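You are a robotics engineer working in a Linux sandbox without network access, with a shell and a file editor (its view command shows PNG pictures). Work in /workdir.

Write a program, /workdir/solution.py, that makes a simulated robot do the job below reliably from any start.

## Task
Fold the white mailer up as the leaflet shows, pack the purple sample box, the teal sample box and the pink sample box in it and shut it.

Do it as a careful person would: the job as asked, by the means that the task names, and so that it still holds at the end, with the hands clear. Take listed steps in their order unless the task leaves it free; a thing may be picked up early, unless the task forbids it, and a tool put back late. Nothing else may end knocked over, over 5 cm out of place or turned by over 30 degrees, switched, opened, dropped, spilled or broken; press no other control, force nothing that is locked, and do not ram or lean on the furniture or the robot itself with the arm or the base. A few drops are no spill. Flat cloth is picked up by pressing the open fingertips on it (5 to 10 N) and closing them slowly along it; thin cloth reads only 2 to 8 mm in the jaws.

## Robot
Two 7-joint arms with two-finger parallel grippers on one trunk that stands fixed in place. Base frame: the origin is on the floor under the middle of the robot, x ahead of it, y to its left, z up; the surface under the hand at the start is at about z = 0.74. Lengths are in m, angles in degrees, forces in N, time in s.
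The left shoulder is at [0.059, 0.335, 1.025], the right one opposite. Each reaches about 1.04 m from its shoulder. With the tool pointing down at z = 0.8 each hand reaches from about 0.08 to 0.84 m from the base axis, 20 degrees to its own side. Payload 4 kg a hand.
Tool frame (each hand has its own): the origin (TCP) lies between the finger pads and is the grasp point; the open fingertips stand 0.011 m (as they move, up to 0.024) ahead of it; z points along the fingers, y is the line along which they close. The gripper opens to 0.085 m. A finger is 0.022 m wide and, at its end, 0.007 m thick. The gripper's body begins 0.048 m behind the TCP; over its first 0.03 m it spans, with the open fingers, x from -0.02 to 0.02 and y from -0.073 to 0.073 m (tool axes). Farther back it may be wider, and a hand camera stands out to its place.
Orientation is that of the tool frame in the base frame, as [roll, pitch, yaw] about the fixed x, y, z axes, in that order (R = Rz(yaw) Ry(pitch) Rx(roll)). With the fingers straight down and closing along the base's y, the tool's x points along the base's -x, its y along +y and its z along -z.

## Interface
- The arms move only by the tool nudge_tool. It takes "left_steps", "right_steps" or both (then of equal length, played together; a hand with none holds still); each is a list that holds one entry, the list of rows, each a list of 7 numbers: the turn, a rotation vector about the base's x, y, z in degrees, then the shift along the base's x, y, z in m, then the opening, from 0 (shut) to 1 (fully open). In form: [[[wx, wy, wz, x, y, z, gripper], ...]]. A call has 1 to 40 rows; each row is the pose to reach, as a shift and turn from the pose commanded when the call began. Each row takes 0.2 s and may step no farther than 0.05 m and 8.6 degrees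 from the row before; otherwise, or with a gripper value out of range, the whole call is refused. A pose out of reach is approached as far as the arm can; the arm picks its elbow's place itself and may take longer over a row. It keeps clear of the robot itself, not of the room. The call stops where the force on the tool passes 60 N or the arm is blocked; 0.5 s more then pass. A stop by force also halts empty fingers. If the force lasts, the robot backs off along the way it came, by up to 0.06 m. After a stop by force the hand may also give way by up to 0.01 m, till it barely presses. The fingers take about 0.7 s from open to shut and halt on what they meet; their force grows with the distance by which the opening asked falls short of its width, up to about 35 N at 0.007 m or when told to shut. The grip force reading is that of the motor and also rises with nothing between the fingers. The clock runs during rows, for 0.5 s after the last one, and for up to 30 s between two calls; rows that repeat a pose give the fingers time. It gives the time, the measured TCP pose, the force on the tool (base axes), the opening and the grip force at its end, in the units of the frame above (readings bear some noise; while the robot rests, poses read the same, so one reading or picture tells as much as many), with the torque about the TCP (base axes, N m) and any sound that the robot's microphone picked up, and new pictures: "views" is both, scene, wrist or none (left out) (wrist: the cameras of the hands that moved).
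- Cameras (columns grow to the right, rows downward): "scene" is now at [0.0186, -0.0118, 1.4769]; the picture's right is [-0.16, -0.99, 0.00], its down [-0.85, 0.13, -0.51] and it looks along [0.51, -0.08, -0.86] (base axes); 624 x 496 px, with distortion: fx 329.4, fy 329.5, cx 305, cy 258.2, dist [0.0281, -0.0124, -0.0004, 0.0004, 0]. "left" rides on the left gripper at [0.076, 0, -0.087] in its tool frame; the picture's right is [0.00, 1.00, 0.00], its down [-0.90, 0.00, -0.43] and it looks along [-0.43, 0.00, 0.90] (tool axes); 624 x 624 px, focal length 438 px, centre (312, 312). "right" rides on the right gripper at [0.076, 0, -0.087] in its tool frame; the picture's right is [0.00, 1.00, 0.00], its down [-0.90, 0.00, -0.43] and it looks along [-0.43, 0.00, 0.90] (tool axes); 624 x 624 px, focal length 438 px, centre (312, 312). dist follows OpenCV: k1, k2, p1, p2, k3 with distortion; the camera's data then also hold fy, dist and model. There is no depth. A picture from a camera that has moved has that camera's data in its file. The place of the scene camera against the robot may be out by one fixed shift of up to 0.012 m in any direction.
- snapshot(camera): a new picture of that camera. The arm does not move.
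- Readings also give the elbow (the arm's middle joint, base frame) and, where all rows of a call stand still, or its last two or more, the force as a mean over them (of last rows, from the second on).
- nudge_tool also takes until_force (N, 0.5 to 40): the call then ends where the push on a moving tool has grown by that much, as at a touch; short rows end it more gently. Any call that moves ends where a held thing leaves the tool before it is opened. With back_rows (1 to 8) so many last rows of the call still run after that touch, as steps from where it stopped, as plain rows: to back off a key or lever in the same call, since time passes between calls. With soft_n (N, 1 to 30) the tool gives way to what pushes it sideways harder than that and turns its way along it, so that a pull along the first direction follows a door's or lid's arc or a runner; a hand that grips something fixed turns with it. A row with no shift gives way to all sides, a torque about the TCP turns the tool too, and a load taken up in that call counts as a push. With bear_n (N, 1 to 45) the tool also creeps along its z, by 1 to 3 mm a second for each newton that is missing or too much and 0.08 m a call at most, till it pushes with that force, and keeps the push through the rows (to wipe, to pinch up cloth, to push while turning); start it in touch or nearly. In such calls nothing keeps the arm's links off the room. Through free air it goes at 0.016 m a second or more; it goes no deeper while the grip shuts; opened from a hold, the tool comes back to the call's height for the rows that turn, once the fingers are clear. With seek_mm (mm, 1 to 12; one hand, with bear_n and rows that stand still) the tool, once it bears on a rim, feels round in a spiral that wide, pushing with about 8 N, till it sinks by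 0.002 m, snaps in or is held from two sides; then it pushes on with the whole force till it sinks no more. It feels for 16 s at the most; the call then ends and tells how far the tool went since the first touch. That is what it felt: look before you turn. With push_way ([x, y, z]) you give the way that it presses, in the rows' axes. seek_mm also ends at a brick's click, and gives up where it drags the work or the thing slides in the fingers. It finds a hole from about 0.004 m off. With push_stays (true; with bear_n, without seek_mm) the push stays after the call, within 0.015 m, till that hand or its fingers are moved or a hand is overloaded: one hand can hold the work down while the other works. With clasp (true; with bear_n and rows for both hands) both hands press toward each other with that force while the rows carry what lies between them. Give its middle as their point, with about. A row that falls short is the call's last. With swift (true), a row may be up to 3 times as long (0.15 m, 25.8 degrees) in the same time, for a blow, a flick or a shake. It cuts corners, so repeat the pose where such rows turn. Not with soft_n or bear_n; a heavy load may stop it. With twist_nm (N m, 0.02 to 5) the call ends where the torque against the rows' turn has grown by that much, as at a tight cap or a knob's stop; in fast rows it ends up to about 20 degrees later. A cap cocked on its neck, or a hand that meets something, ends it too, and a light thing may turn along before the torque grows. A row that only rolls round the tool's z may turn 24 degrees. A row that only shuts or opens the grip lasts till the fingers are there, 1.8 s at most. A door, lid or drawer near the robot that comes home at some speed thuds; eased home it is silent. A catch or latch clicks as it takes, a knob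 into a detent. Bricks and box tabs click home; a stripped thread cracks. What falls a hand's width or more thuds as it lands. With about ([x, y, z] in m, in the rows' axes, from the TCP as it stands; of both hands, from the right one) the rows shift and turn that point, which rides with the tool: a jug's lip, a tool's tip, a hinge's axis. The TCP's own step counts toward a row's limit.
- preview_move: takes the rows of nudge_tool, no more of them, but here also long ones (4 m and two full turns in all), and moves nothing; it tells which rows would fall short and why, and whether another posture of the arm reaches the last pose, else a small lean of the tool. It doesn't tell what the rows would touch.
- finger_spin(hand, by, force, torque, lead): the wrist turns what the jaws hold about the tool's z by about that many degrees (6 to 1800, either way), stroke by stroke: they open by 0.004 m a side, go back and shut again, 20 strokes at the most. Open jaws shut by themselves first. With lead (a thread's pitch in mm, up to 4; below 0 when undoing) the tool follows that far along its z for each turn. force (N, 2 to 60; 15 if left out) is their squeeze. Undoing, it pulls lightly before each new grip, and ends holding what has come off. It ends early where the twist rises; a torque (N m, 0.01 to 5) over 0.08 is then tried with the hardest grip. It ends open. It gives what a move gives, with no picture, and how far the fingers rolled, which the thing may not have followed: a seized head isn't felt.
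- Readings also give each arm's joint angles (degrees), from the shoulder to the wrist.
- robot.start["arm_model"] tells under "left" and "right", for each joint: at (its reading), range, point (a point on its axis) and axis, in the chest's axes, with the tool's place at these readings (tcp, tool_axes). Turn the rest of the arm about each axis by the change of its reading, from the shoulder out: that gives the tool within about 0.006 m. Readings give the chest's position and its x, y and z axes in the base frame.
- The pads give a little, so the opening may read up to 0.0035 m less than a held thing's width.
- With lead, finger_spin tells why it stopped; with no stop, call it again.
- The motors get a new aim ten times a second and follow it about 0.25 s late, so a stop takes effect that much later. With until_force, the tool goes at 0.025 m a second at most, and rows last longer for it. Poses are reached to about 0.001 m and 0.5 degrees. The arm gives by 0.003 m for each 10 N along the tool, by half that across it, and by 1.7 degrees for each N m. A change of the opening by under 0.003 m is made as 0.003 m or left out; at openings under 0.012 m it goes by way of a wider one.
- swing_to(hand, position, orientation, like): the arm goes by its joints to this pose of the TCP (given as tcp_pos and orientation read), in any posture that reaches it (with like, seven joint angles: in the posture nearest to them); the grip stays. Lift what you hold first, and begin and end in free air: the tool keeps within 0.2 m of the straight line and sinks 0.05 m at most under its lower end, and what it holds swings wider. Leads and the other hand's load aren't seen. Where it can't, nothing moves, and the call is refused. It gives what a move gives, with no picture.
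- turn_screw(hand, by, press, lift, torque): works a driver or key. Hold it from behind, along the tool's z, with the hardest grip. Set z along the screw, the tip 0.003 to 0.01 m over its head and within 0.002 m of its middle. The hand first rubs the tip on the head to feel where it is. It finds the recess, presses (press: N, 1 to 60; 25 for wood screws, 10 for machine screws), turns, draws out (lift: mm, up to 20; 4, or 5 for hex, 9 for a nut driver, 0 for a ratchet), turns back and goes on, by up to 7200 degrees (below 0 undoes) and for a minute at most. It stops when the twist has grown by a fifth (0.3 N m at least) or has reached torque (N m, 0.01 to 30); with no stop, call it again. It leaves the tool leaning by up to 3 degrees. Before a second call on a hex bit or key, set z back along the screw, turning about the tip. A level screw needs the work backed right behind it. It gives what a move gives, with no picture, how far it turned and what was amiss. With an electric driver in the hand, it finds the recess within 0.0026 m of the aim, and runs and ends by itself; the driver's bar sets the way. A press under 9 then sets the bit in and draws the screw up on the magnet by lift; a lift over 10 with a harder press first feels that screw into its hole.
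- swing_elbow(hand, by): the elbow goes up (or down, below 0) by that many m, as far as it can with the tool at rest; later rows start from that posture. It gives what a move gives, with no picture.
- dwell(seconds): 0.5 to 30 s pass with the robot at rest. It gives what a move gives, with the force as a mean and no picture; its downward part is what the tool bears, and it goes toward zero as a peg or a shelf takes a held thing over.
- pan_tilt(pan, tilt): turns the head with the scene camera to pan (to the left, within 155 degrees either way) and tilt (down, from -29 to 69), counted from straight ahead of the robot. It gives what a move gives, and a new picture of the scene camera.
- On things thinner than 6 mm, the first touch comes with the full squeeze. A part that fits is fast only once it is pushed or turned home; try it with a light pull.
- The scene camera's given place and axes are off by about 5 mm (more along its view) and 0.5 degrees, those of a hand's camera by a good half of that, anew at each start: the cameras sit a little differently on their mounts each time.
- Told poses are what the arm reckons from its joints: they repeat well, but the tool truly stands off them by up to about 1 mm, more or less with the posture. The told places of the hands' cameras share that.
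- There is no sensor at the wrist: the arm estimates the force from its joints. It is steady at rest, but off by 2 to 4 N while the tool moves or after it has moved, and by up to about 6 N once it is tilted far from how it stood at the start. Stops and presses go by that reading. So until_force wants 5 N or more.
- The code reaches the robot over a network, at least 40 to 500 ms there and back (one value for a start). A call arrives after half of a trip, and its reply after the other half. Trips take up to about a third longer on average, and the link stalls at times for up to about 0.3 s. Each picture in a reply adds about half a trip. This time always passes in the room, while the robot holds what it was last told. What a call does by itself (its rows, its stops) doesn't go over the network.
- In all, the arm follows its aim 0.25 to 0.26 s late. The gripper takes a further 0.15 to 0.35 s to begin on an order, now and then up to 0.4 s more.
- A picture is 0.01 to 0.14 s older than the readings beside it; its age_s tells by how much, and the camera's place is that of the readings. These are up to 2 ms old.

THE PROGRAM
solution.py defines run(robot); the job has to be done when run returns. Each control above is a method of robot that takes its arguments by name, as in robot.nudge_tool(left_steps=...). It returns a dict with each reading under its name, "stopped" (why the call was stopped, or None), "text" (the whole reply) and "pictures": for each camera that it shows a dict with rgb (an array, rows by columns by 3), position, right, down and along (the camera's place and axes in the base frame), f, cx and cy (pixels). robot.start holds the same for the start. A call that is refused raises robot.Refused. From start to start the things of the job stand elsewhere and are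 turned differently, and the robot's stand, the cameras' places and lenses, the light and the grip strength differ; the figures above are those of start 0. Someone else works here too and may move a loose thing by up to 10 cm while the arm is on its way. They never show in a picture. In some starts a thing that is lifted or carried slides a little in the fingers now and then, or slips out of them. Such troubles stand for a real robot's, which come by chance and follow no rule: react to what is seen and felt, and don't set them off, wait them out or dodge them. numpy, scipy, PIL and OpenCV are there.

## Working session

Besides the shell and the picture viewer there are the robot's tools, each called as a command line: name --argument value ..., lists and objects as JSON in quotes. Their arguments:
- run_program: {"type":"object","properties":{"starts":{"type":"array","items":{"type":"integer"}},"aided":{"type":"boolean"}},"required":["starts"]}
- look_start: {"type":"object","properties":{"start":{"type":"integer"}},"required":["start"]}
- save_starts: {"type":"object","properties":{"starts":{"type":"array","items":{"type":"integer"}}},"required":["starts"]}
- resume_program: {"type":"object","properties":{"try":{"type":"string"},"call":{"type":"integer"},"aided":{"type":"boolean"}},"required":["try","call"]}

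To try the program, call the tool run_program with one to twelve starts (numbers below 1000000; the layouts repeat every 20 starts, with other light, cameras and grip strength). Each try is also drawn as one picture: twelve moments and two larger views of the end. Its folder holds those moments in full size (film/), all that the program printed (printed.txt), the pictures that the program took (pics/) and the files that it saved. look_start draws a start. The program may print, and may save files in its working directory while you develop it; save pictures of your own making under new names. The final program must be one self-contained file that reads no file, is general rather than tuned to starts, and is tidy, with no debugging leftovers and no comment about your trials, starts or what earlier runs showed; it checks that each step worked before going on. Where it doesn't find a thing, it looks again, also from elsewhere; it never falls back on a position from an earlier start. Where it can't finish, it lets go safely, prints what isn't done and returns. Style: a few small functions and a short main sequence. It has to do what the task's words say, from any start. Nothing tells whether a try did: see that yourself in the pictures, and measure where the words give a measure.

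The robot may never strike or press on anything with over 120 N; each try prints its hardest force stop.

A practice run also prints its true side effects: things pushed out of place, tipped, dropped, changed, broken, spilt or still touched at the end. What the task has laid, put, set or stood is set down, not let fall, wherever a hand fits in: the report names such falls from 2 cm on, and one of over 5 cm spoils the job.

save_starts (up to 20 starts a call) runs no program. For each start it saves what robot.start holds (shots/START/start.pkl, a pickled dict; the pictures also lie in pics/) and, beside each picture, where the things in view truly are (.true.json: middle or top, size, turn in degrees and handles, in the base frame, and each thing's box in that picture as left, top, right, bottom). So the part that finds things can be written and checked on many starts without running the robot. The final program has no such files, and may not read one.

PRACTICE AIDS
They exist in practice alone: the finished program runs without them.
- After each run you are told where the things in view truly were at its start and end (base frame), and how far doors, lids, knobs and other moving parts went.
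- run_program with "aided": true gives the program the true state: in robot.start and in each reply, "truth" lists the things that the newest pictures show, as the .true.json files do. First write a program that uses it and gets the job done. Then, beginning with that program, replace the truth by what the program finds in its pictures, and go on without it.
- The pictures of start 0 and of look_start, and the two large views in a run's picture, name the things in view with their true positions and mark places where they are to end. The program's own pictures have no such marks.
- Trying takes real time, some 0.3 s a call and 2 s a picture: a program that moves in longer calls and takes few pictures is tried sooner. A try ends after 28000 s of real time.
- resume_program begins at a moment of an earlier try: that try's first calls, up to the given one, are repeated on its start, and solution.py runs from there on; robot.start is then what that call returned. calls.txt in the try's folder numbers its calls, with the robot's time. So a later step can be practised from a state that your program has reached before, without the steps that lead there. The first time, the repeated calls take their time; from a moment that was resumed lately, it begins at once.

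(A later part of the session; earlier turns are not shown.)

View /workdir/tmp/a.png

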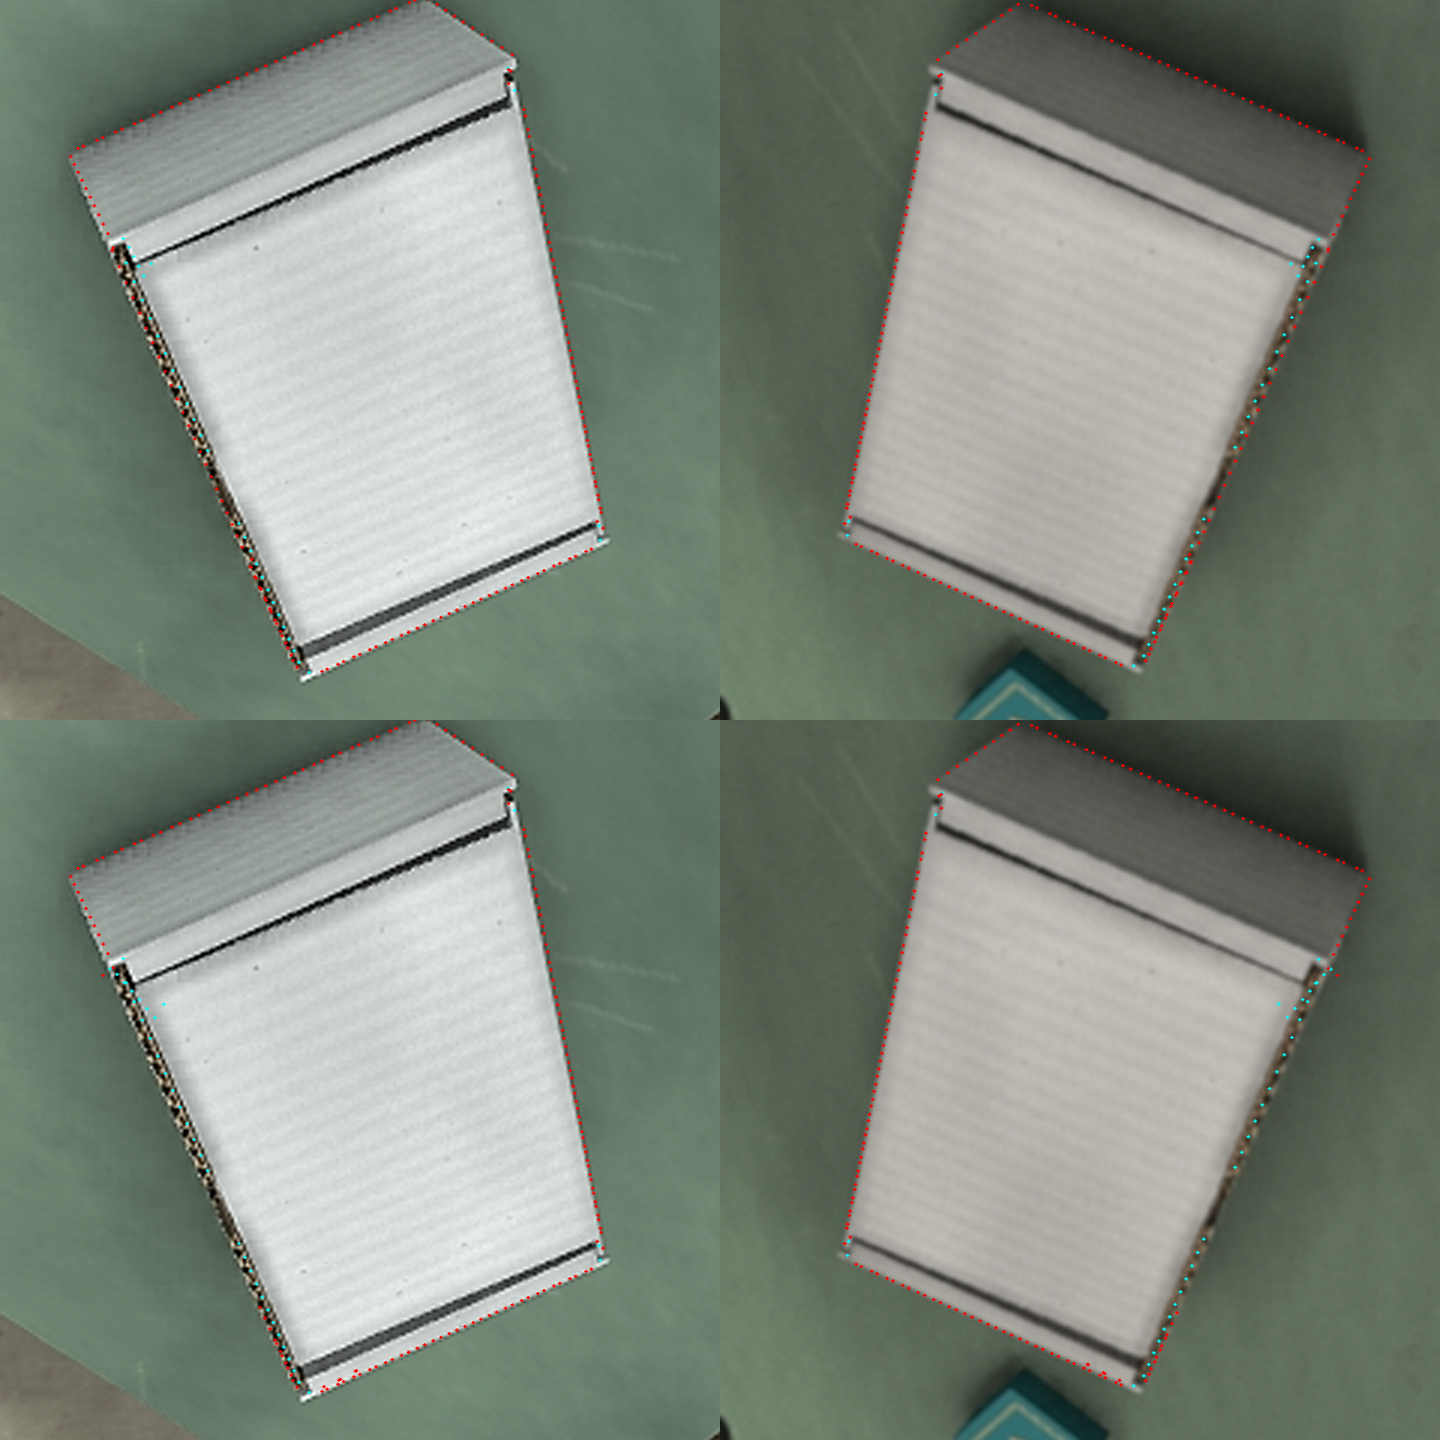

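```bash
cd /workdir; ls; ls dev; wc -l dev/*.py; cat dev/mk; cat dev/a_model.py
```

```text
__pycache__
dev
dev_063
old
pics
runs
shots
solution.py
start0
tmp
a_model.py
b_rig.py
c_steps.py
chk.py
d_close.py
dry.py
e.py
e1.py
e2.py
e3.py
e4.py
e5.py
e6.py
e7.py
kin.py
layouts.py
lg
lib.py
mk
old
ops.py
outline.py
py
recs.py
res
samp.py
state.py
t1.py
v_sight.py
vis.py
x_dev.py
  138 dev/a_model.py
  161 dev/b_rig.py
  297 dev/c_steps.py
   59 dev/chk.py
  145 dev/d_close.py
   56 dev/dry.py
   24 dev/e.py
   11 dev/e1.py
   19 dev/e2.py
   19 dev/e3.py
   15 dev/e4.py
   19 dev/e5.py
   16 dev/e6.py
    3 dev/e7.py
   20 dev/kin.py
   20 dev/layouts.py
  134 dev/lib.py
   22 dev/ops.py
   37 dev/outline.py
   17 dev/recs.py
   33 dev/samp.py
    1 dev/state.py
    7 dev/t1.py
  213 dev/v_sight.py
   37 dev/vis.py
   98 dev/x_dev.py
 1621 total
#!/bin/sh
cd /workdir; cat dev/a_model.py dev/b_rig.py dev/v_sight.py dev/c_steps.py dev/d_close.py dev/x_dev.py dev/state.py "$@" > solution.py; python3 -c "import solution"
"""Fold a roll-end mailer, pack three sample boxes in it and shut it.

Lengths are in mm and angles in degrees. Moves are planned in the mailer's frame: the origin lies on the
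table under the middle of its floor, x points to the right, y to the lid and z up.
"""
from itertools import takewhile

import cv2
import numpy as np
from scipy.ndimage import gaussian_filter1d, map_coordinates
from scipy.optimize import least_squares
from scipy.spatial.distance import cdist
from scipy.spatial.transform import Rotation

X, Y, Z = np.eye(3)
TABLE = 740.0
CARD = 3.0
HANDS = {1: 'right', -1: 'left'}


class Failed(Exception):
    """A step could not be done."""


def vec(*values):
    return np.array(values, float)


def rot(axis, degrees):
    return Rotation.from_rotvec(np.asarray(axis, float) * degrees, degrees=True).as_matrix()


def rotvec(matrix):
    return Rotation.from_matrix(matrix).as_rotvec(degrees=True)


def rect(x0, x1, y0, y1):
    return [(x0, y0), (x1, y0), (x1, y1), (x0, y1)]


# ---------------------------------------------------------------- the card

def cut_panels():
    """Each panel of the blank: its parent, a point of its crease, the way it extends and its outline."""
    ear = [(85, 59), (133, 59), (137.7, 63), (137.7, 102.2), (112, 116.2), (85, 118.2)]
    wing = [(77, 122.3), (90, 124.8), (102, 132), (118, 148.6), (131.3, 169.3), (131.3, 204.3), (77, 223.8)]
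    flap = [(72.8, 229.2), (72.8, 267), (69.3, 277.5), (62.5, 284), (52, 286.9)]
    panels = {
        'floor': (None, None, None, rect(-88.2, 88.2, -56.5, 56.5)),
        'front': ('floor', (0, -56.5), (0, -1), rect(-85, 85, -119.7, -56.5)),
        'back': ('floor', (0, 56.5), (0, 1), rect(-85, 85, 56.5, 119.6)),
        'lid': ('back', (0, 119.6), (0, 1), rect(-77, 77, 119.6, 229.2)),
        'tuck': ('lid', (0, 229.2), (0, 1), flap + [(-x, y) for x, y in flap[::-1]]),
    }
    for sign, side in HANDS.items():
        for name, parent, crease, outline in (
                ('front ear', 'front', 85, [(x, -y) for x, y in ear]),
                ('back ear', 'back', 85, ear),
                ('outer', 'floor', 88.2, rect(88.2, 151.3, -58.2, 58.2)),
                ('top', side + ' outer', 151.3, rect(151.3, 158.2, -54, 54)),
                ('inner', side + ' top', 158.2, [(158.2, -54), (219.8, -51), (219.8, 51), (158.2, 54)]),
                ('wing', 'lid', 77, wing)):
            panels[f'{side} {name}'] = (parent, (sign * crease, 0), (sign, 0), [(sign * x, y) for x, y in outline])
    return panels


PANELS = cut_panels()


def placed(panel, bends):
    """Turn and shift that take a panel from the flat blank to its place with the creases at these bends."""
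    parent, crease, way, _ = PANELS[panel]
    if parent is None:
        return np.eye(3), np.zeros(3)
    turn, shift = placed(parent, bends)
    own = rot(np.cross([*way, 0], Z), bends.get(panel, 0))
    pivot = vec(*crease, CARD / 2)
    return turn @ own, shift + turn @ (pivot - own @ pivot)


def spot_on(panel, bends, x, y, z=0):
    turn, shift = placed(panel, bends)
    return turn @ vec(x, y, z) + shift


def within(outline, points):
    """How far points lie inside a convex outline (below 0: outside)."""
    corners = np.array(outline, float)
    normals = (np.roll(corners, -1, 0) - corners) @ [[0, 1], [-1, 0]]
    normals /= np.linalg.norm(normals, axis=1)[:, None]
    normals *= np.sign(np.sum((corners.mean(0) - corners) * normals, 1))[:, None]
    return (points[..., :2] @ normals.T - np.sum(corners * normals, 1)).min(-1)


# ---------------------------------------------------------------- the hand

def tool(camera, lean=0, toward=0):
    """Fingers down, with the hand's camera at one azimuth and its body leaning toward another."""
    return rot(rot(Z, toward) @ Y, lean) @ rot(Z, camera) @ rot(X, 180)


def leaning(camera, x, y):
    return tool(camera, np.hypot(x, y), np.degrees(np.arctan2(y, x)))


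def azimuth(hand):
    """Where the hand's camera points, from -50 to 310 degrees."""
    return (np.degrees(np.arctan2(hand[1, 0], hand[0, 0])) + 50) % 360 - 50


def blend(at, keys):
    """A hand turn between keys of (value, camera azimuth, lean along x, lean along y)."""
    values, *columns = np.array(keys, float).T
    return leaning(*(np.interp(at, values, column) for column in columns))


def tip_ahead(gap):
    """How far the fingertips stand ahead of the TCP at this opening."""
    return np.sqrt(57.1 ** 2 - (gap / 2 - 4.9) ** 2) - 32.6


def finger_points(gap=0):
    """Points on the fingers, in tool axes from the middle between the fingertips."""
    return np.array([(x, side * y, -up) for up in range(0, 48, 2) for x in (-11, 0, 11) for side in (1, -1)
                     for y in (gap / 2, gap / 2 + (7 if up < 7 else 8.7 + 0.475 * up))])


def against(panel, bends, spot, hand, gap=0):
    """Where the fingertips are when they touch the outside of a panel, over a spot of the flat blank."""
    turn, shift = placed(panel, bends)
    points = finger_points(gap) @ hand.T @ turn + [*spot, 0]
    return turn @ vec(*spot, -points[within(PANELS[panel][3], points) > 0, 2].max()) + shift


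def resting(hand, gap=0):
    """Height of the middle between the fingertips when their lowest corner is at height 0."""
    return -(finger_points(gap) @ hand.T)[:, 2].min()
```

```bash
cd /workdir; cat dev/b_rig.py; cat dev/v_sight.py
```

```text
# ---------------------------------------------------------------- the arms

WORK, HOLD = 1, -1
WRIST, WRIST_SPAN = 333, (256, 722)


class Arm:
    """Kinematics of one arm, from the model that the robot gives."""

    def __init__(self, model, chest):
        self.zero = np.array(model['at'])
        self.limits = np.array(model['range'])
        self.points = (np.array(model['point']) + chest) * 1000
        self.axes = np.array(model['axis'])
        self.tcp = (np.array(model['tcp']) + chest) * 1000
        self.hand = np.array(model['tool_axes']).T

    def forward(self, joints):
        turn, shift, points, axes = np.eye(3), np.zeros(3), [], []
        for point, axis, own in zip(self.points, self.axes, rot(self.axes, (joints - self.zero)[:, None])):
            points.append(turn @ point + shift)
            axes.append(turn @ axis)
            turn, shift = turn @ own, shift + turn @ (point - own @ point)
        return turn @ self.tcp + shift, turn @ self.hand, np.array(points), np.array(axes)

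    def eased(self, tip, hand):
        """The hand, tilted about its fingertips no more than it takes to bring the wrist within reach."""
        for _ in range(40):
            out = tip - WRIST * hand[:, 2] - self.points[1]
            span = np.linalg.norm(out)
            excess = span - np.clip(span, *WRIST_SPAN)
            if abs(excess) < 0.5:
                break
            hand = rot(np.cross(hand[:, 2], out / span), np.clip(np.degrees(excess / WRIST), -2, 2)) @ hand
        return hand

    def inverse(self, place, hand, swivel):
        """Joint angles with the elbow up and swung outward by swivel."""
        joints, free = vec(0, 30, -swivel, 85, 15, 70, 0), [0, 1, 3, 4, 5, 6]
        for _ in range(60):
            tcp, turn, points, axes = self.forward(joints)
            error = np.r_[(place - tcp) / 300, np.radians(rotvec(hand @ turn.T))]
            slope = np.vstack([np.cross(axes, tcp - points).T / 300, axes.T])[:, free]
            step = np.degrees(np.linalg.solve(slope.T @ slope + 1e-3 * np.eye(6), slope.T @ error))
            joints[free] += step / max(1, abs(step).max() / 15)
            if abs(step).max() < 0.05:
                break
        return (joints + 180) % 360 - 180


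class Rig:
    """Moves the fingertips in the mailer's frame.

    With side = -1 that frame is mirrored and the hands swap, so that each step is written for the right side
    alone: the hand on that side is WORK and the other one is HOLD.
    """

    def __init__(self, robot):
        self.robot, self.reply, self.side = robot, robot.start, 1
        self.pose, self.bends, self.clicks = np.zeros(3), dict.fromkeys(PANELS, 0), 0
        self.arms = {name: Arm(robot.start['arm_model'][name], robot.start['chest position']) for name in HANDS.values()}
        self.aim = {name: self.reading(name) for name in HANDS.values()}
        self.gap = {name: min(85, self.reply[name + '_finger_gap'] * 1000) for name in HANDS.values()}

    def name(self, role):
        return HANDS[role * self.side]

    def real(self, panel):
        """The true name of a panel of the mirrored mailer."""
        first, _, rest = panel.partition(' ')
        return f'{self.name(WORK if first == "right" else HOLD)} {rest}' if rest else panel

    def bend(self, panel):
        return self.bends[self.real(panel)]

    def opening(self, role):
        return self.reply[self.name(role) + '_finger_gap'] * 1000

    def reading(self, name):
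        return (np.array(self.reply[name + '_tcp_pos']) * 1000,
                Rotation.from_euler('xyz', self.reply[name + '_orientation'], degrees=True).as_matrix())

    def frame(self):
        return rot(Z, self.pose[2]) * [self.side, 1, 1], vec(*self.pose[:2], TABLE)

    def to_base(self, role, tip, hand, gap):
        turn, origin = self.frame()
        tip = origin + turn @ tip
        hand = self.arms[self.name(role)].eased(tip, turn @ hand * [1, self.side, 1])
        return tip - hand[:, 2] * tip_ahead(gap), hand

    def from_base(self, place, hand, gap):
        turn, origin = self.frame()
        return turn.T @ (place + hand[:, 2] * tip_ahead(gap) - origin), turn.T @ hand * [1, self.side, 1]

    def at(self, role):
        """The fingertips' place, the hand's turn and the opening that were last asked for."""
        name = self.name(role)
        return (*self.from_base(*self.aim[name], self.gap[name]), self.gap[name])

    def tip(self, role):
        name = self.name(role)
        return self.from_base(*self.reading(name), self.gap[name])[0]

    def force(self, role):
        return self.frame()[0].T @ self.reply[self.name(role) + '_wrist_force']

    def rows(self, role, points, step):
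        """Cut a path into rows. A point is a place, or a tuple of place, hand turn and perhaps opening."""
        rows, last = [self.aim[self.name(role)]], self.at(role)
        for point in points:
            point = point if isinstance(point, tuple) else (point,)
            point = (np.array(point[0], float), *point[1:], *last[len(point):])
            shift, turn, opening = point[0] - last[0], rotvec(point[1] @ last[1].T), point[2] - last[2]
            count = int(max(np.linalg.norm(shift) / step, np.linalg.norm(turn) / 8, abs(opening) / 25) * 0.999) + 1
            for share in np.arange(1, count + 1) / count:
                gap = last[2] + share * opening
                place, hand = self.to_base(role, last[0] + share * shift, rot(turn, share) @ last[1], gap)
                back, unturn = rows[-1][0] - place, rotvec(rows[-1][1] @ hand.T)
                parts = int(max(np.linalg.norm(back) / 49, np.linalg.norm(unturn) / 8.4)) + 1
                rows += [(place + back * left, rot(unturn, left) @ hand, gap) for left in np.arange(parts)[::-1] / parts]
            last = point
        return rows[1:]

    def go(self, role, points, step=40):
        """Move a hand along a path, by at most step a row."""
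        name, rows = self.name(role), self.rows(role, points, step)
        while rows:
            place, hand = self.aim[name]
            batch = list(takewhile(lambda row: np.linalg.norm(rotvec(row[1] @ hand.T)) < 165, rows[:40]))
            steps = [np.r_[rotvec(row[1] @ hand.T), (row[0] - place) / 1000, row[2] / 85].tolist() for row in batch]
            *self.aim[name], self.gap[name] = batch[-1]
            other = self.at(-role)
            self.note(self.robot.nudge_tool(**{name + '_steps': [steps]}))
            why, rows = self.reply['stopped'], rows[len(batch):]
            if why and 'left the tool' not in why:
                raise Failed(why)
            if why:
                rows = batch[np.argmin([np.linalg.norm(row[0] - self.aim[name][0]) for row in batch]):] + rows
                if np.linalg.norm(other[0] - self.at(-role)[0]) > 1:
                    self.go(-role, [other])
            rows = self.rows(role, [(*self.from_base(*row), row[2]) for row in rows], 49)

    def swing(self, role, tip, hand):
        """Take a hand to a pose in free air by its joints."""
        name = self.name(role)
        place, hand = self.to_base(role, vec(*tip), hand, self.gap[name])
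        self.note(self.robot.swing_to(
            hand=name, position=(place / 1000).tolist(), like=self.arms[name].inverse(place, hand, 25).tolist(),
            orientation=Rotation.from_matrix(hand).as_euler('xyz', degrees=True).tolist()))
        self.aim[name] = self.reading(name)

    def wait(self, seconds):
        self.note(self.robot.dwell(seconds=seconds))

    def note(self, reply):
        self.reply = reply
        if 'now the measured one' in reply['text']:
            self.aim = {name: self.reading(name) for name in self.aim}
        self.clicks += reply['text'].count('click')


# ---------------------------------------------------------------- seeing the mailer

TABLE_TINT = (0.145, -0.01)  # how much greener and browner than white card the table is
WORTH = (-0.4, 1)  # what a line costs that should be seen, and what it earns if it is


class Picture:
    """A camera's picture as maps of what each pixel looks like, NaN where the fingers hide the view."""

    def __init__(self, data, mount, open_fingers=False):
        self.data, self.mount = data, mount
        self.eye = np.array(data['position']) * 1000
        self.axes = np.array([data['right'], data['down'], data['along']])
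        rgb = cv2.GaussianBlur(np.float32(data['rgb']), (0, 0), 0.8) + 4
        tint = np.log(rgb) @ np.float32([[-0.5, 1], [1, 0], [-0.5, -1]])
        table = (tint[..., 0] > 0.1) & (abs(tint[..., 1]) < 0.3) & (rgb[..., 1] > 40)
        if not table.any():
            raise Failed('the table is not in view')
        green, brown = np.median(tint[table], 0) - TABLE_TINT
        rgb = rgb * np.exp([-brown / 2, -green, brown / 2]) / np.median(rgb[table][:, 1])
        if open_fingers:
            rows, columns = np.indices(table.shape)
            rgb[(rows > 370) & (abs(columns - data['cx']) > np.interp(rows, [440, 560], [130, 190])) | (rows > 590)] = np.nan
        self.light = rgb[..., 1]
        self.green, self.brown = tint[..., 0] - green + 0 * self.light, tint[..., 1] - brown + 0 * self.light
        self.white = rgb.min(2) - 2 * np.ptp(rgb, axis=2)

    def local(self, points, mount=None):
        """Points of the base frame in the camera's axes, corrected for how the camera sits on its mount."""
        mount = self.mount if mount is None else mount
        return ((points - self.eye) @ self.axes.T - mount[:3]) @ rot(mount[3:], 1)

    def pixels(self, points):
        points, lens = self.local(points), self.data
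        flat = points[..., :2] / np.maximum(points[..., 2:], 1)
        square = np.minimum(np.sum(flat ** 2, -1, keepdims=True), 2)
        k1, k2 = lens.get('dist', (0, 0))[:2]
        return flat * (1 + square * (k1 + k2 * square)) * (lens['f'], lens.get('fy', lens['f'])) + (lens['cx'] - 0.5, lens['cy'] - 0.5)

    def read(self, points, *layers):
        where = np.moveaxis(self.pixels(points), -1, 0)[::-1]
        return [map_coordinates(layer, where, order=1, cval=np.nan) for layer in layers]


def edge_points():
    """Points along the panels' outlines: panel number, place, outward way and whether the card is cut there."""
    points = []
    for number, (*_, outline) in enumerate(PANELS.values()):
        corners = np.array(outline, float)
        for start, way in zip(corners, np.roll(corners, -1, 0) - corners):
            count = max(1, int(np.linalg.norm(way) / 6))
            out = vec(way[1], -way[0]) / np.linalg.norm(way)
            out *= np.sign(out @ (start - corners.mean(0)))
            for spot in start + way * (np.arange(count)[:, None] + 0.5) / count:
                notch, tab = np.hypot(*(spot - (0, -119))) < 13, abs(spot[0]) > 219 and 17 < abs(spot[1]) < 43
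                if not notch and not tab:
                    cut = all(within(other[3], spot + 0.3 * out) < 0 for other in PANELS.values())
                    points.append((number, (*spot, CARD / 2), (*out, 0), cut))
    return [np.array(column) for column in zip(*points)]


EDGE_PANEL, EDGE_SPOT, EDGE_OUT, EDGE_CUT = edge_points()


def frames(pose, bends):
    """Turns and shifts that take each panel from the flat blank into the base frame."""
    turn = rot(Z, pose[2])
    turns, shifts = zip(*(placed(panel, bends) for panel in PANELS))
    return turn @ np.array(turns), np.array(shifts) @ turn.T + vec(*pose[:2], TABLE)


def carried(turns, panels, vectors):
    return np.einsum('nij,nj->ni', turns[panels], vectors)


def first_hit(turns, shifts, eye, points):
    """The share of the way from the eye to each point at which the line of sight first meets the card."""
    first = np.full(len(points), np.inf)
    for (*_, outline), turn, shift in zip(PANELS.values(), turns, shifts):
        start, way = (eye - shift) @ turn, (points - eye) @ turn
        share = (CARD / 2 - start[2]) / (way[:, 2] + 1e-9)
        first = np.where((within(outline, start + share[:, None] * way) > 0) & (share > 0), np.minimum(first, share), first)
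    return first


def lines_in_view(picture, turns, shifts):
    """What the camera should see of the mailer: brown strips where it is cut, and the rims of its white faces.

    Each of the two comes as panel numbers, spots of the flat blank, places and the ways across the line.
    """
    place = carried(turns, EDGE_PANEL, EDGE_SPOT) + shifts[EDGE_PANEL]
    out, face = carried(turns, EDGE_PANEL, EDGE_OUT), turns[EDGE_PANEL, :, 2]
    sight = place - picture.eye
    across = np.cross(np.cross(out, face), sight)
    across *= (np.sign(np.sum(across * out, 1)) / np.linalg.norm(across, axis=1))[:, None]
    hits = first_hit(turns, shifts, picture.eye, np.vstack([place + off * across for off in (0, 2, 4.5)])).reshape(3, -1)
    seen, slant = hits[0] > 0.999, np.sum(across * face, 1)
    strip = EDGE_CUT & (np.sum(out * sight, 1) < 0)
    rim = np.where(EDGE_CUT[:, None], -np.sign(np.sum(face * sight, 1))[:, None] * face, across) * CARD / 2
    strips = seen & strip & (abs(slant) > 0.4)
    rims = seen & np.isinf(hits[1:]).all(0) & (abs(slant) < np.where(strip, 0.6, 0.97))
    spot = EDGE_SPOT + carried(turns.transpose(0, 2, 1), EDGE_PANEL, rim)
    return ((EDGE_PANEL[strips], EDGE_SPOT[strips], place[strips], across[strips]),
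            (EDGE_PANEL[rims], spot[rims], (place + rim)[rims], across[rims]))


def support(picture, strips, rims, slack, move=lambda points: points):
    """How well the picture bears out each point of these lines, from 1 (shown) down to -1 (bare table there)."""
    ways = np.array([-1, -0.3, 0, 0.3, 1])[:, None, None] * (slack + 2)
    brown, = picture.read(move(strips[2] + ways * strips[3]), picture.brown)
    ridge = brown[..., 1:4, :].max(-2) - brown[..., [0, 4], :].mean(-2)
    white, green = picture.read(move(rims[2] + np.array([-1, 1])[:, None, None] * slack * rims[3]), picture.white, picture.green)
    step = np.clip((white[..., 0, :] - white[..., 1, :]) / 0.3, 0, 1) - np.clip(green[..., 0, :] / 0.05 - 1.2, 0, 1)
    return np.concatenate([np.clip(ridge / 0.2, 0, 1), step], -1)


def evidence(pictures, pose, bends):
    """How much line the pictures should show, and how much of it they bear out. Lines that coincide count once."""
    turns, shifts = frames(pose, bends)
    total = np.zeros(2)
    for picture in pictures:
        lines = lines_in_view(picture, turns, shifts)
        pixels = picture.pixels(np.vstack([line[2] for line in lines]))
        shares = 1 / np.maximum(0, 1 - cdist(pixels, pixels) / 9).sum(1)
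        values = support(picture, *lines, 2.5)
        total += shares[~np.isnan(values)].sum(), np.nansum(shares * values)
    return total


def search_pose(pictures, pose, bends, reach, swing, step):
    """The best pose on a grid round this one."""
    slides = np.mgrid[-reach:reach + 1:step, -reach:reach + 1:step, :1].reshape(3, -1).T
    origin, yaws = vec(*pose[:2], 0), np.arange(-swing, swing + 0.1, step / 2.5)
    scores = np.zeros((len(yaws), len(slides)))
    for picture in pictures:
        lines = [[column[::int(step) // 2] for column in line] for line in lines_in_view(picture, *frames(pose, bends))]
        for score, yaw in zip(scores, yaws):
            def move(points):
                return (points - origin) @ rot(Z, yaw).T + origin + slides[:, None, None]
            score += np.nansum(support(picture, *lines, 0.9 * step, move), -1)
    row, column = np.unravel_index(scores.argmax(), scores.shape)
    return pose + vec(*slides[column, :2], yaws[row])


def search_bend(pictures, pose, bends, panel):
    """The bend of one crease that the pictures bear out best; in doubt it stays as it is."""
    def score(bend):
        return evidence(pictures, pose, {**bends, panel: bend}) @ WORTH - abs(bend - bends[panel]) / 25
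    step = 1.5 if panel in ('back', 'lid') else 3
    return max(np.arange(bends[panel] % step - step, 125, step), key=score)


def matches(picture, lines, reach):
    """Find the lines in the picture. Each match is a spot of the card and a plane through the camera that it lies in."""
    offsets = np.arange(-reach - 4, reach + 4.1, 0.5)
    for (panels, spots, places, across), layer, order, least in zip(lines, (picture.brown, picture.white), (2, 1), (0.004, 0.02)):
        along = np.cross(across, places - picture.eye)
        along *= 2 / np.linalg.norm(along, axis=1)[:, None]
        probes = places + offsets[:, None, None] * across + np.arange(-1, 2)[:, None, None, None] * along
        response = -gaussian_filter1d(picture.read(probes, layer)[0].mean(0), order + 1, 0, order)
        best = np.argmax(np.nan_to_num(response * np.exp(-(offsets[:, None] / reach) ** 2 / 2))[8:-8], 0) + 8
        before, peak, after = (response[best + shift, np.arange(len(best))] for shift in (-1, 0, 1))
        found = (peak > least) & (before + after < 2 * peak)
        shift = offsets[best] + np.clip(0.25 * (before - after) / (before + after - 2 * peak - 1e-9), -1, 1)
        target = (places + shift[:, None] * across)[found]
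        normals = np.cross(picture.local(target), picture.local(target + along[found]))
        yield panels[found], spots[found], normals / np.linalg.norm(normals, axis=1)[:, None]


def latched(bends):
    """The bends that are held fast by side walls that are rolled in."""
    sides = [side for side in HANDS.values() if bends[side + ' outer'] > 84 and bends[side + ' top'] + bends[side + ' inner'] > 165]
    wall = {'front ear': 89.5, 'back ear': 89.5, 'outer': 89.6, 'top': 93, 'inner': 86.5}
    ends = {'front': 89.5, 'back': 89.5} if len(sides) == 2 else {}
    return {**ends, **{f'{side} {name}': bend for side in sides for name, bend in wall.items()}}


def refine(pictures, pose, bends, mounts=(), reaches=(6, 4, 3, 2, 2)):
    """Fit the pose and the bends to the pictures, or with mounts given, the pose and those cameras' mounts."""
    bends = {**bends, **latched(bends)}
    free = [] if mounts else [panel for panel in PANELS if panel not in ('floor', *latched(bends))]
    values = prior = np.r_[pose, [bends[panel] for panel in free], np.ravel(mounts)]
    weights = np.r_[np.zeros(3), np.full(len(free), 0.3), np.tile([1.5, 1.5, 1.5, 25, 25, 25], len(mounts))]
    def state(values):
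        for mount, value in zip(mounts, values[3:].reshape(-1, 6) if mounts else ()):
            mount[:] = value
        return values[:3], {**bends, **dict(zip(free, values[3:]))}
    def misfits(values):
        turns, shifts = frames(*state(values))
        off = np.concatenate([np.sum(picture.local(carried(turns, panels, spots) + shifts[panels]) * normals, 1)
                              for picture, panels, spots, normals in found])
        return np.r_[weights * (values - prior), np.arcsinh(off / (reach / 3)) * reach / 3]
    for reach in reaches:
        found = [(picture, *match) for picture in pictures
                 for match in matches(picture, lines_in_view(picture, *frames(*state(values))), reach)]
        values = least_squares(misfits, values, max_nfev=4).x
    return state(values)


def track(pictures, pose, bends, expected, reach):
    """The mailer's pose and bends after a step that may or may not have worked, and how well the pictures show them."""
    def settle(pose, bends):
        for panel in PANELS:
            if panel in expected:
                bends = {**bends, panel: search_bend(pictures, pose, bends, panel)}
        return refine(pictures, pose, bends)
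    guesses = [{**bends, **expected}] + [bends] * bool(expected)
    fits = [settle(search_pose(pictures, pose, guess, reach, 8 + reach / 10, 4 + reach / 40), guess) for guess in guesses]
    fit = settle(*max(fits, key=lambda fit: evidence(pictures, *fit) @ WORTH))
    due, shown = evidence(pictures, *fit)
    return *fit, shown / (due + 10)
```

```bash
cd /workdir; cat dev/c_steps.py
```

```text
# ---------------------------------------------------------------- moves that the steps share

def park(g, role, hand=tool(90)):
    """Take a hand up and out to its side, and give the arm a fresh posture for its next step."""
    if g.opening(role) > g.at(role)[2] + 1.5 and g.at(role)[2] < 80:
        g.go(role, [(*g.at(role)[:2], min(85, g.opening(role) + 20))])
    tip = g.at(role)[0]
    home = vec(role * 240, -10, 230)
    rise = [[*tip[:2], max(tip[2] + 20, 100)]] if tip[2] < 150 else []
    g.go(role, rise + [(home, tool(np.clip(azimuth(g.at(role)[1]), 20, 200)), 0)])
    g.swing(role, home, hand)


def ready(g, hand, holder):
    for role in sorted((WORK, HOLD), key=lambda role: -g.at(role)[0][2]):
        park(g, role, hand if role == WORK else holder)


def bear(g, role, force):
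    """Lean on the card till the hand feels about this force (NaN: any along that axis)."""
    for _ in range(5):
        missing = np.nan_to_num(force - g.force(role))
        if abs(missing).max() > 3:
            g.go(role, [g.at(role)[0] - np.clip(missing / (2, 2, 2.2), -8, 8)], step=5)


def pin(g, x, y, hand, gap, force):
    """Press the card down on the table with the holding hand, braced against the push that is to come."""
    down = vec(x, y, CARD + resting(hand, gap))
    g.go(HOLD, [(down + 110 * Z, hand, gap), down + 7 * Z])
    g.go(HOLD, [down - force[2] / 3 * Z], step=6)
    bear(g, HOLD, force); show(g,'pinned',(HOLD,))


def until(g, done, step, **expected):
    """Repeat a step till a look at the mailer shows that it has worked."""
    for _ in range(4):
        if done():
            return
        try:
            step(g)
        except Failed as why:
            print(f'{step.__name__} was cut short: {why}')
        look(g, {g.real(panel.replace('_', ' ')): bend for panel, bend in expected.items()}); mark(g,step.__name__+str(g.side))
    if not done():
        raise Failed(f'{step.__name__} did not work')


# ---------------------------------------------------------------- folding

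def pry(g, panel, edge, hand):
    """Take a flat panel up to 60 degrees with the side of the shut fingers.

    A hard push on its edge lifts it by friction and cracks the crease. It springs back half of the way, and the
    fingers then get under it.
    """
    def beside(bend, off):
        return spot_on(panel, {panel: bend}, *edge) + vec(*PANELS[panel][2], 0) * (11 + off)
    g.go(WORK, [beside(0, 7) + 80 * Z, beside(0, 7) + 8 * Z])
    if g.bend(panel) < 18:
        g.go(WORK, [beside(0, 7), beside(0, -12)], step=5); show(g,'pushed',(1,-1))
        g.go(WORK, [beside(bend, np.interp(bend, [15, 40], [-12, -9])) for bend in range(3, 64, 3)]); show(g,'63')
        g.go(WORK, [beside(63, 42), beside(0, 10) + 3 * Z])
    g.go(WORK, [beside(bend, 0) - 17 * Z for bend in range(20, 61, 4)], step=8)


def raise_front(g):
    hand, holder = tool(90), tool(0, 40, 180)
    ready(g, hand, holder)
    pin(g, -12, 64, holder, 85, (0, 5, 42))
    pry(g, 'front', (30, -119), hand)
    arc = [against('front', {'front': bend}, (30, -104), hand) for bend in range(65, 114, 8)]
    g.go(WORK, arc + arc[:0:-1] + [[30, -100, 90]])


def push_front(g):
    """Bend the front wall so far over that it springs back to just short of upright."""
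    hand = tool(90)
    hold_side(g, hand)
    arc = [against('front', {'front': bend}, (0, -106), hand) for bend in np.linspace(g.bend('front') - 12, 150, 16)]
    g.go(WORK, [arc[0] + vec(0, -10, 90), arc[0] - 5 * Y] + arc)
    for _ in range(2):
        g.go(WORK, [g.at(WORK)[0] + arc[-1] - g.tip(WORK)])
    g.wait(4); show(g,'over',(WORK,HOLD)); truth(g)
    g.go(WORK, arc[:3:-2] + [[0, -90, 100]])


def lift_back(g):
    """Swing the back wall and the lid up by friction on the side edge of the tuck flap."""
    hand, holder = tool(0, 8, 270), tool(285)
    def beside(bend, off):
        return spot_on('tuck', {'back': bend}, 85 + off, 243) + Z * (resting(hand) - np.interp(bend, [0, 8, 70], [2.5, 1, 5]))
    ready(g, hand, holder)
    pin(g, -15, -15, holder, 85, (-4, 0, 42))
    g.go(WORK, [beside(0, 7) + 80 * Z, beside(0, 7) + 8 * Z])
    g.go(WORK, [beside(0, 7), beside(0, -12)], step=4); show(g,'pushed',(1,-1))
    g.go(WORK, [beside(bend, -12) for bend in [*np.arange(0.5, 8.1, 0.5), *range(9, 20, 2), *range(20, 91, 3)]]); show(g,'90')
    g.wait(2)
    g.go(WORK, [beside(bend, -12) for bend in range(85, 54, -5)] + [beside(55, 50), [200, 100, 160]])


def hold_side(g, hand=tool(0)):
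    holder = tool(180, 10, 180)
    ready(g, hand, holder)
    pin(g, -186, 8, holder, 70, (0, 0, 22))


def push_back(g, end=144, seconds=5):
    """Reach behind the tuck flap and swing the back wall forward with it."""
    def behind(bend):
        hand = blend(bend, [(45, 10, 45, 3), (100, 20, 12, 14)])
        return against('tuck', {'back': bend}, (50, 245), hand), hand
    start = round(g.bend('back')) - 14
    hold_side(g)
    tip, hand = behind(start)
    g.go(WORK, [(tip + vec(130, 0, 40), hand), tip + 80 * X] + [behind(bend) for bend in np.linspace(start, end, 19)])
    g.wait(seconds); show(g,'over'); truth(g)
    g.go(WORK, [behind(bend) for bend in np.linspace(end, 62, 11)] + [behind(62)[0] + 130 * X])


def right_back(g):
    push_back(g, 98, 1)


EAR_STROKES = (  # the ear, the bend below which it needs the stroke, and keys of x, y, camera azimuth, lean x, lean y
    ('right back ear', 36, [(122, 98, 15, 38, 6), (127, 80, 15, 36, 7), (130, 63, 15, 36, 11),
                            (128, 48, 15, 36, 14), (123, 37, 15, 38, 15), (115, 27, 15, 38, 17), (106, 20, 15, 39, 18)]),
    ('right back ear', 76, [(160, 27, 175, 3, -14), (137, 25, 175, 4, -14), (122, 14, 175, 4, -13), (109, 11, 175, 3, -12),
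                            (88, 13, 170, 2, -12), (77, 15, 165, 1, -13), (66, 19, 160, 0, -15), (54, 26, 155, 0, -18)]),
    ('right front ear', 76, [(150, -118, 190, 6, 15), (126, -105, 190, 12, 17), (133, -67, 185, 14, 15), (129, -47, 185, 14, 13),
                             (120, -33, 185, 14, 11), (98, -19, 195, 10, 6), (76, -18, 210, 8, 4), (56, -28, 225, 6, 3)]),
)
EARS = ('right back ear', 'right front ear')


def fold_ears(g):
    """Sweep both ears of a side far into the tray, low down so that their walls don't give way instead."""
    hold_side(g)
    for ear, needed, keys in EAR_STROKES:
        if g.bend(ear) < needed:
            hands = [leaning(*key[2:]) for key in keys]
            path = [(vec(*key[:2], CARD + 4 + resting(hand)), hand) for key, hand in zip(keys, hands)]
            park(g, WORK, tool(keys[0][2]))
            g.go(WORK, [(path[0][0] - 130 * hands[0][:, 2], hands[0]), path[0][0] - 25 * hands[0][:, 2]])
            g.go(WORK, path, step=7)
            g.wait(4); show(g,ear); truth(g)
            g.go(WORK, path[-2:-4:-1] + [path[-3][0] - 80 * hands[-3][:, 2], [190, 0, 110]])


def hold_floor(g):
    holder = tool(180, 10, 180)
    ready(g, tool(0), holder)
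    pin(g, -45, -10, holder, 0, (-6, 0, 42))


def raise_side(g):
    hold_floor(g)
    pry(g, 'right inner', (220, -12), tool(0))
    arc = [against('right inner', {'right outer': bend, 'right top': 10, 'right inner': 52}, (203, -12), tool(0))
           for bend in range(2, 95, 4)]
    g.go(WORK, arc)
    g.wait(3)
    g.go(WORK, arc[:7:-2] + [[190, -12, 110]])


def on_inner_wall(outer, top, inner, x):
    return spot_on('right inner', {'right outer': outer, 'right top': top, 'right inner': inner}, x, -12)


def on_ridge(top):
    return on_inner_wall(90, top, min(45, 90 - top), 170) + vec(10 - top / 30, 0, -3 - top / 7)


def reach_ridge(g):
    """Push the side wall upright close to its ridge, and bear lightly on that."""
    def behind(outer):
        hand = blend(outer, [(45, 0, 20, 0), (90, 0, 20 * hooked, 0)])
        spot = on_inner_wall(outer, 0, 0, 146) if hooked else on_inner_wall(outer, 6, 34, 170)
        return spot + 11 * hand[:, 0], hand
    hooked = g.bend('right top') + g.bend('right inner') > 60
    tip, hand = behind(36)
    g.go(WORK, [(tip + vec(35, 0, 30), hand)] + [behind(outer) for outer in (*range(36, 87, 6), 90)])
    if hooked:
        g.go(WORK, [[99, -12, 63], [95, -12, 66.5], [85, -12, 70], [84, -12, 67], ([83, -12, 66], tool(0))], step=3)
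    else:
        g.go(WORK, [on_ridge(top) for top in (10, 20, 28)], step=3)
    show(g,'ridge'); truth(g)


def hold_back(g):
    """Hold the back wall just short of upright by its far ear: down till that meets the floor, and a little back.

    Leaning out, the wall would lift its other ear against the ridge; leaning in, it would be under the ridge itself.
    """
    def on_ear(bend):
        return spot_on('left back ear', {'back': bend, 'left back ear': 88}, -126, 92, CARD / 2), tool(270, bend - start, 270)
    start = g.bend('back')
    tip, hand = on_ear(start)
    ready(g, tool(0), hand)
    g.go(HOLD, [(tip + vec(-10, -15, 110), hand, 32), tip + 35 * Z])
    g.go(HOLD, [tip, (tip, hand, 0)], step=8); show(g,'gripped',(HOLD,)); truth(g)
    if not 0.5 < g.opening(HOLD) < 6:
        raise Failed('the ear is not between the fingers')
    g.go(HOLD, [on_ear(bend) for bend in np.linspace(start, 91, 6)])
    bear(g, HOLD, (np.nan, np.nan, 17)); show(g,'stop',(HOLD,)); truth(g)
    tip, hand = on_ear(87.5)
    tip[2] += g.tip(HOLD)[2] - on_ear(92)[0][2]
    g.go(HOLD, [(tip - 2 * Z, hand)]); show(g,'up',(HOLD,)); truth(g)
    g.go(HOLD, [g.at(HOLD)[0] + tip - g.tip(HOLD)]); show(g,'held',(HOLD,)); truth(g)


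def flatten_ridge(g):
    g.go(WORK, [on_ridge(top) for top in range(40, 91, 10)], step=3)
    bear(g, WORK, (np.nan, np.nan, 38))
    g.wait(4); show(g,'flat'); truth(g)
    g.go(WORK, [[82, -12, 70], [110, -12, 95], [140, -12, 125]], step=15)


def rolling(outer, inner, slack=0):
    """One finger rides on the inner wall and the other one backs the outer wall, with the walls at these slopes."""
    hand = blend(inner, [(114, 90, 15, -5), (165, 90, 22, -10), (205, 90, 14, -12), (230, 90, 7, -15), (250, 90, 0, -17)])
    across = hand[:, 1] * np.sign(hand[0, 1])
    top = np.interp(inner - outer, [75, 145, 180], [45, 82, 68])
    finger = on_inner_wall(outer, top, inner - outer - top, 199) + vec(0, -8, 11 * hand[2, 0])
    gap = min(80, (spot_on('right outer', {'right outer': outer}, 151, finger[1]) - finger) @ across + slack)
    return finger + across * gap / 2, hand, gap


def roll_over(g):
    """Stand the outer wall up before the inner one dips, or that would drag the ears along."""
    tip, hand, gap = rolling(42, 114, 40)
    g.go(WORK, [(tip + vec(15, 0, 40), hand, gap), tip + 5 * X, rolling(50, 140, 35), rolling(55, 160, 25), rolling(58, 170, 8)], step=12); show(g,'170'); truth(g)
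    g.go(WORK, [rolling(outer, np.interp(outer, [58, 90], [170, 180])) for outer in range(58, 91, 4)]); show(g,'stood'); truth(g)
    g.go(WORK, [rolling(90, inner) for inner in range(183, 226, 3)]); show(g,'225',(WORK,HOLD)); truth(g)
    g.go(WORK, [rolling(90, inner) for inner in range(228, 271, 3)]); show(g,'270',(WORK,HOLD)); truth(g)


def pinch_wall(g):
    """Pinch the double wall till its tabs have slid along the floor to their slots."""
    tip, hand, _ = rolling(90, 270)
    if g.opening(WORK) > 58:
        raise Failed('the side wall is stuck between the fingers')
    for _ in range(4):
        g.go(WORK, [(tip, hand, 0)]); show(g,'shut')
        shut = g.opening(WORK)
        g.go(WORK, [(tip, hand, 16)])
        if shut < 11.5:
            break
    g.go(WORK, [(tip, hand, 45)]); truth(g,'open')
    g.go(WORK, [tip + 60 * Z], step=20)


def seat_tabs(g):
    g.go(WORK, [([82, -10, 85], tool(60, 5, 270), 0), [82, -10, 70]])
    g.go(WORK, [[82, -10, 52]], step=4); show(g,'seated')
    g.go(WORK, [[82, -10, 100]])


def roll_side(g):
    g.clicks = 0
    if g.bend('right outer') < 80:
        (hold_back if g.bend('left outer') < 80 else hold_floor)(g)
        reach_ridge(g)
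        flatten_ridge(g)
        roll_over(g)
    else:
        hold_floor(g)
        tip, hand, _ = rolling(90, 270)
        g.go(WORK, [(tip + 70 * Z, hand, 55), tip + 12 * Z])
    pinch_wall(g)
    seat_tabs(g)


def nearer_side(g, x, y):
    """The side whose hand has the shorter way to this spot on its own side of the mailer."""
    def way(side):
        return np.linalg.norm(g.pose[:2] + rot(Z, g.pose[2])[:2, :2] @ (side * x, y) - g.arms[HANDS[side]].points[1, :2])
    return min(HANDS, key=way)


def fold_tray(g):
    g.side = -nearer_side(g, 40, -120)
    until(g, lambda: g.bend('front') > 40, raise_front, front=60)
    until(g, lambda: g.bend('front') > 84, push_front, front=87)
    g.side = near = nearer_side(g, 250, 245)
    until(g, lambda: g.bend('back') > 25, lift_back, back=46)
    until(g, lambda: g.bend('back') > 64, push_back, back=77)
    for g.side in (-near, near):
        until(g, lambda: min(map(g.bend, EARS)) > 76, fold_ears, right_back_ear=86, right_front_ear=86, back=66, front=75)
    until(g, lambda: g.bend('back') > 72, right_back, back=77)
    for g.side in (1, -1):
        until(g, lambda: g.bend('right outer') > 40, raise_side, right_outer=50, right_inner=29)
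        g.clicks = 0
        until(g, lambda: g.clicks and g.bend('right outer') > 84, roll_side, right_outer=90, right_top=93, right_inner=86,
              front=89, back=88, right_front_ear=90, right_back_ear=90)
```

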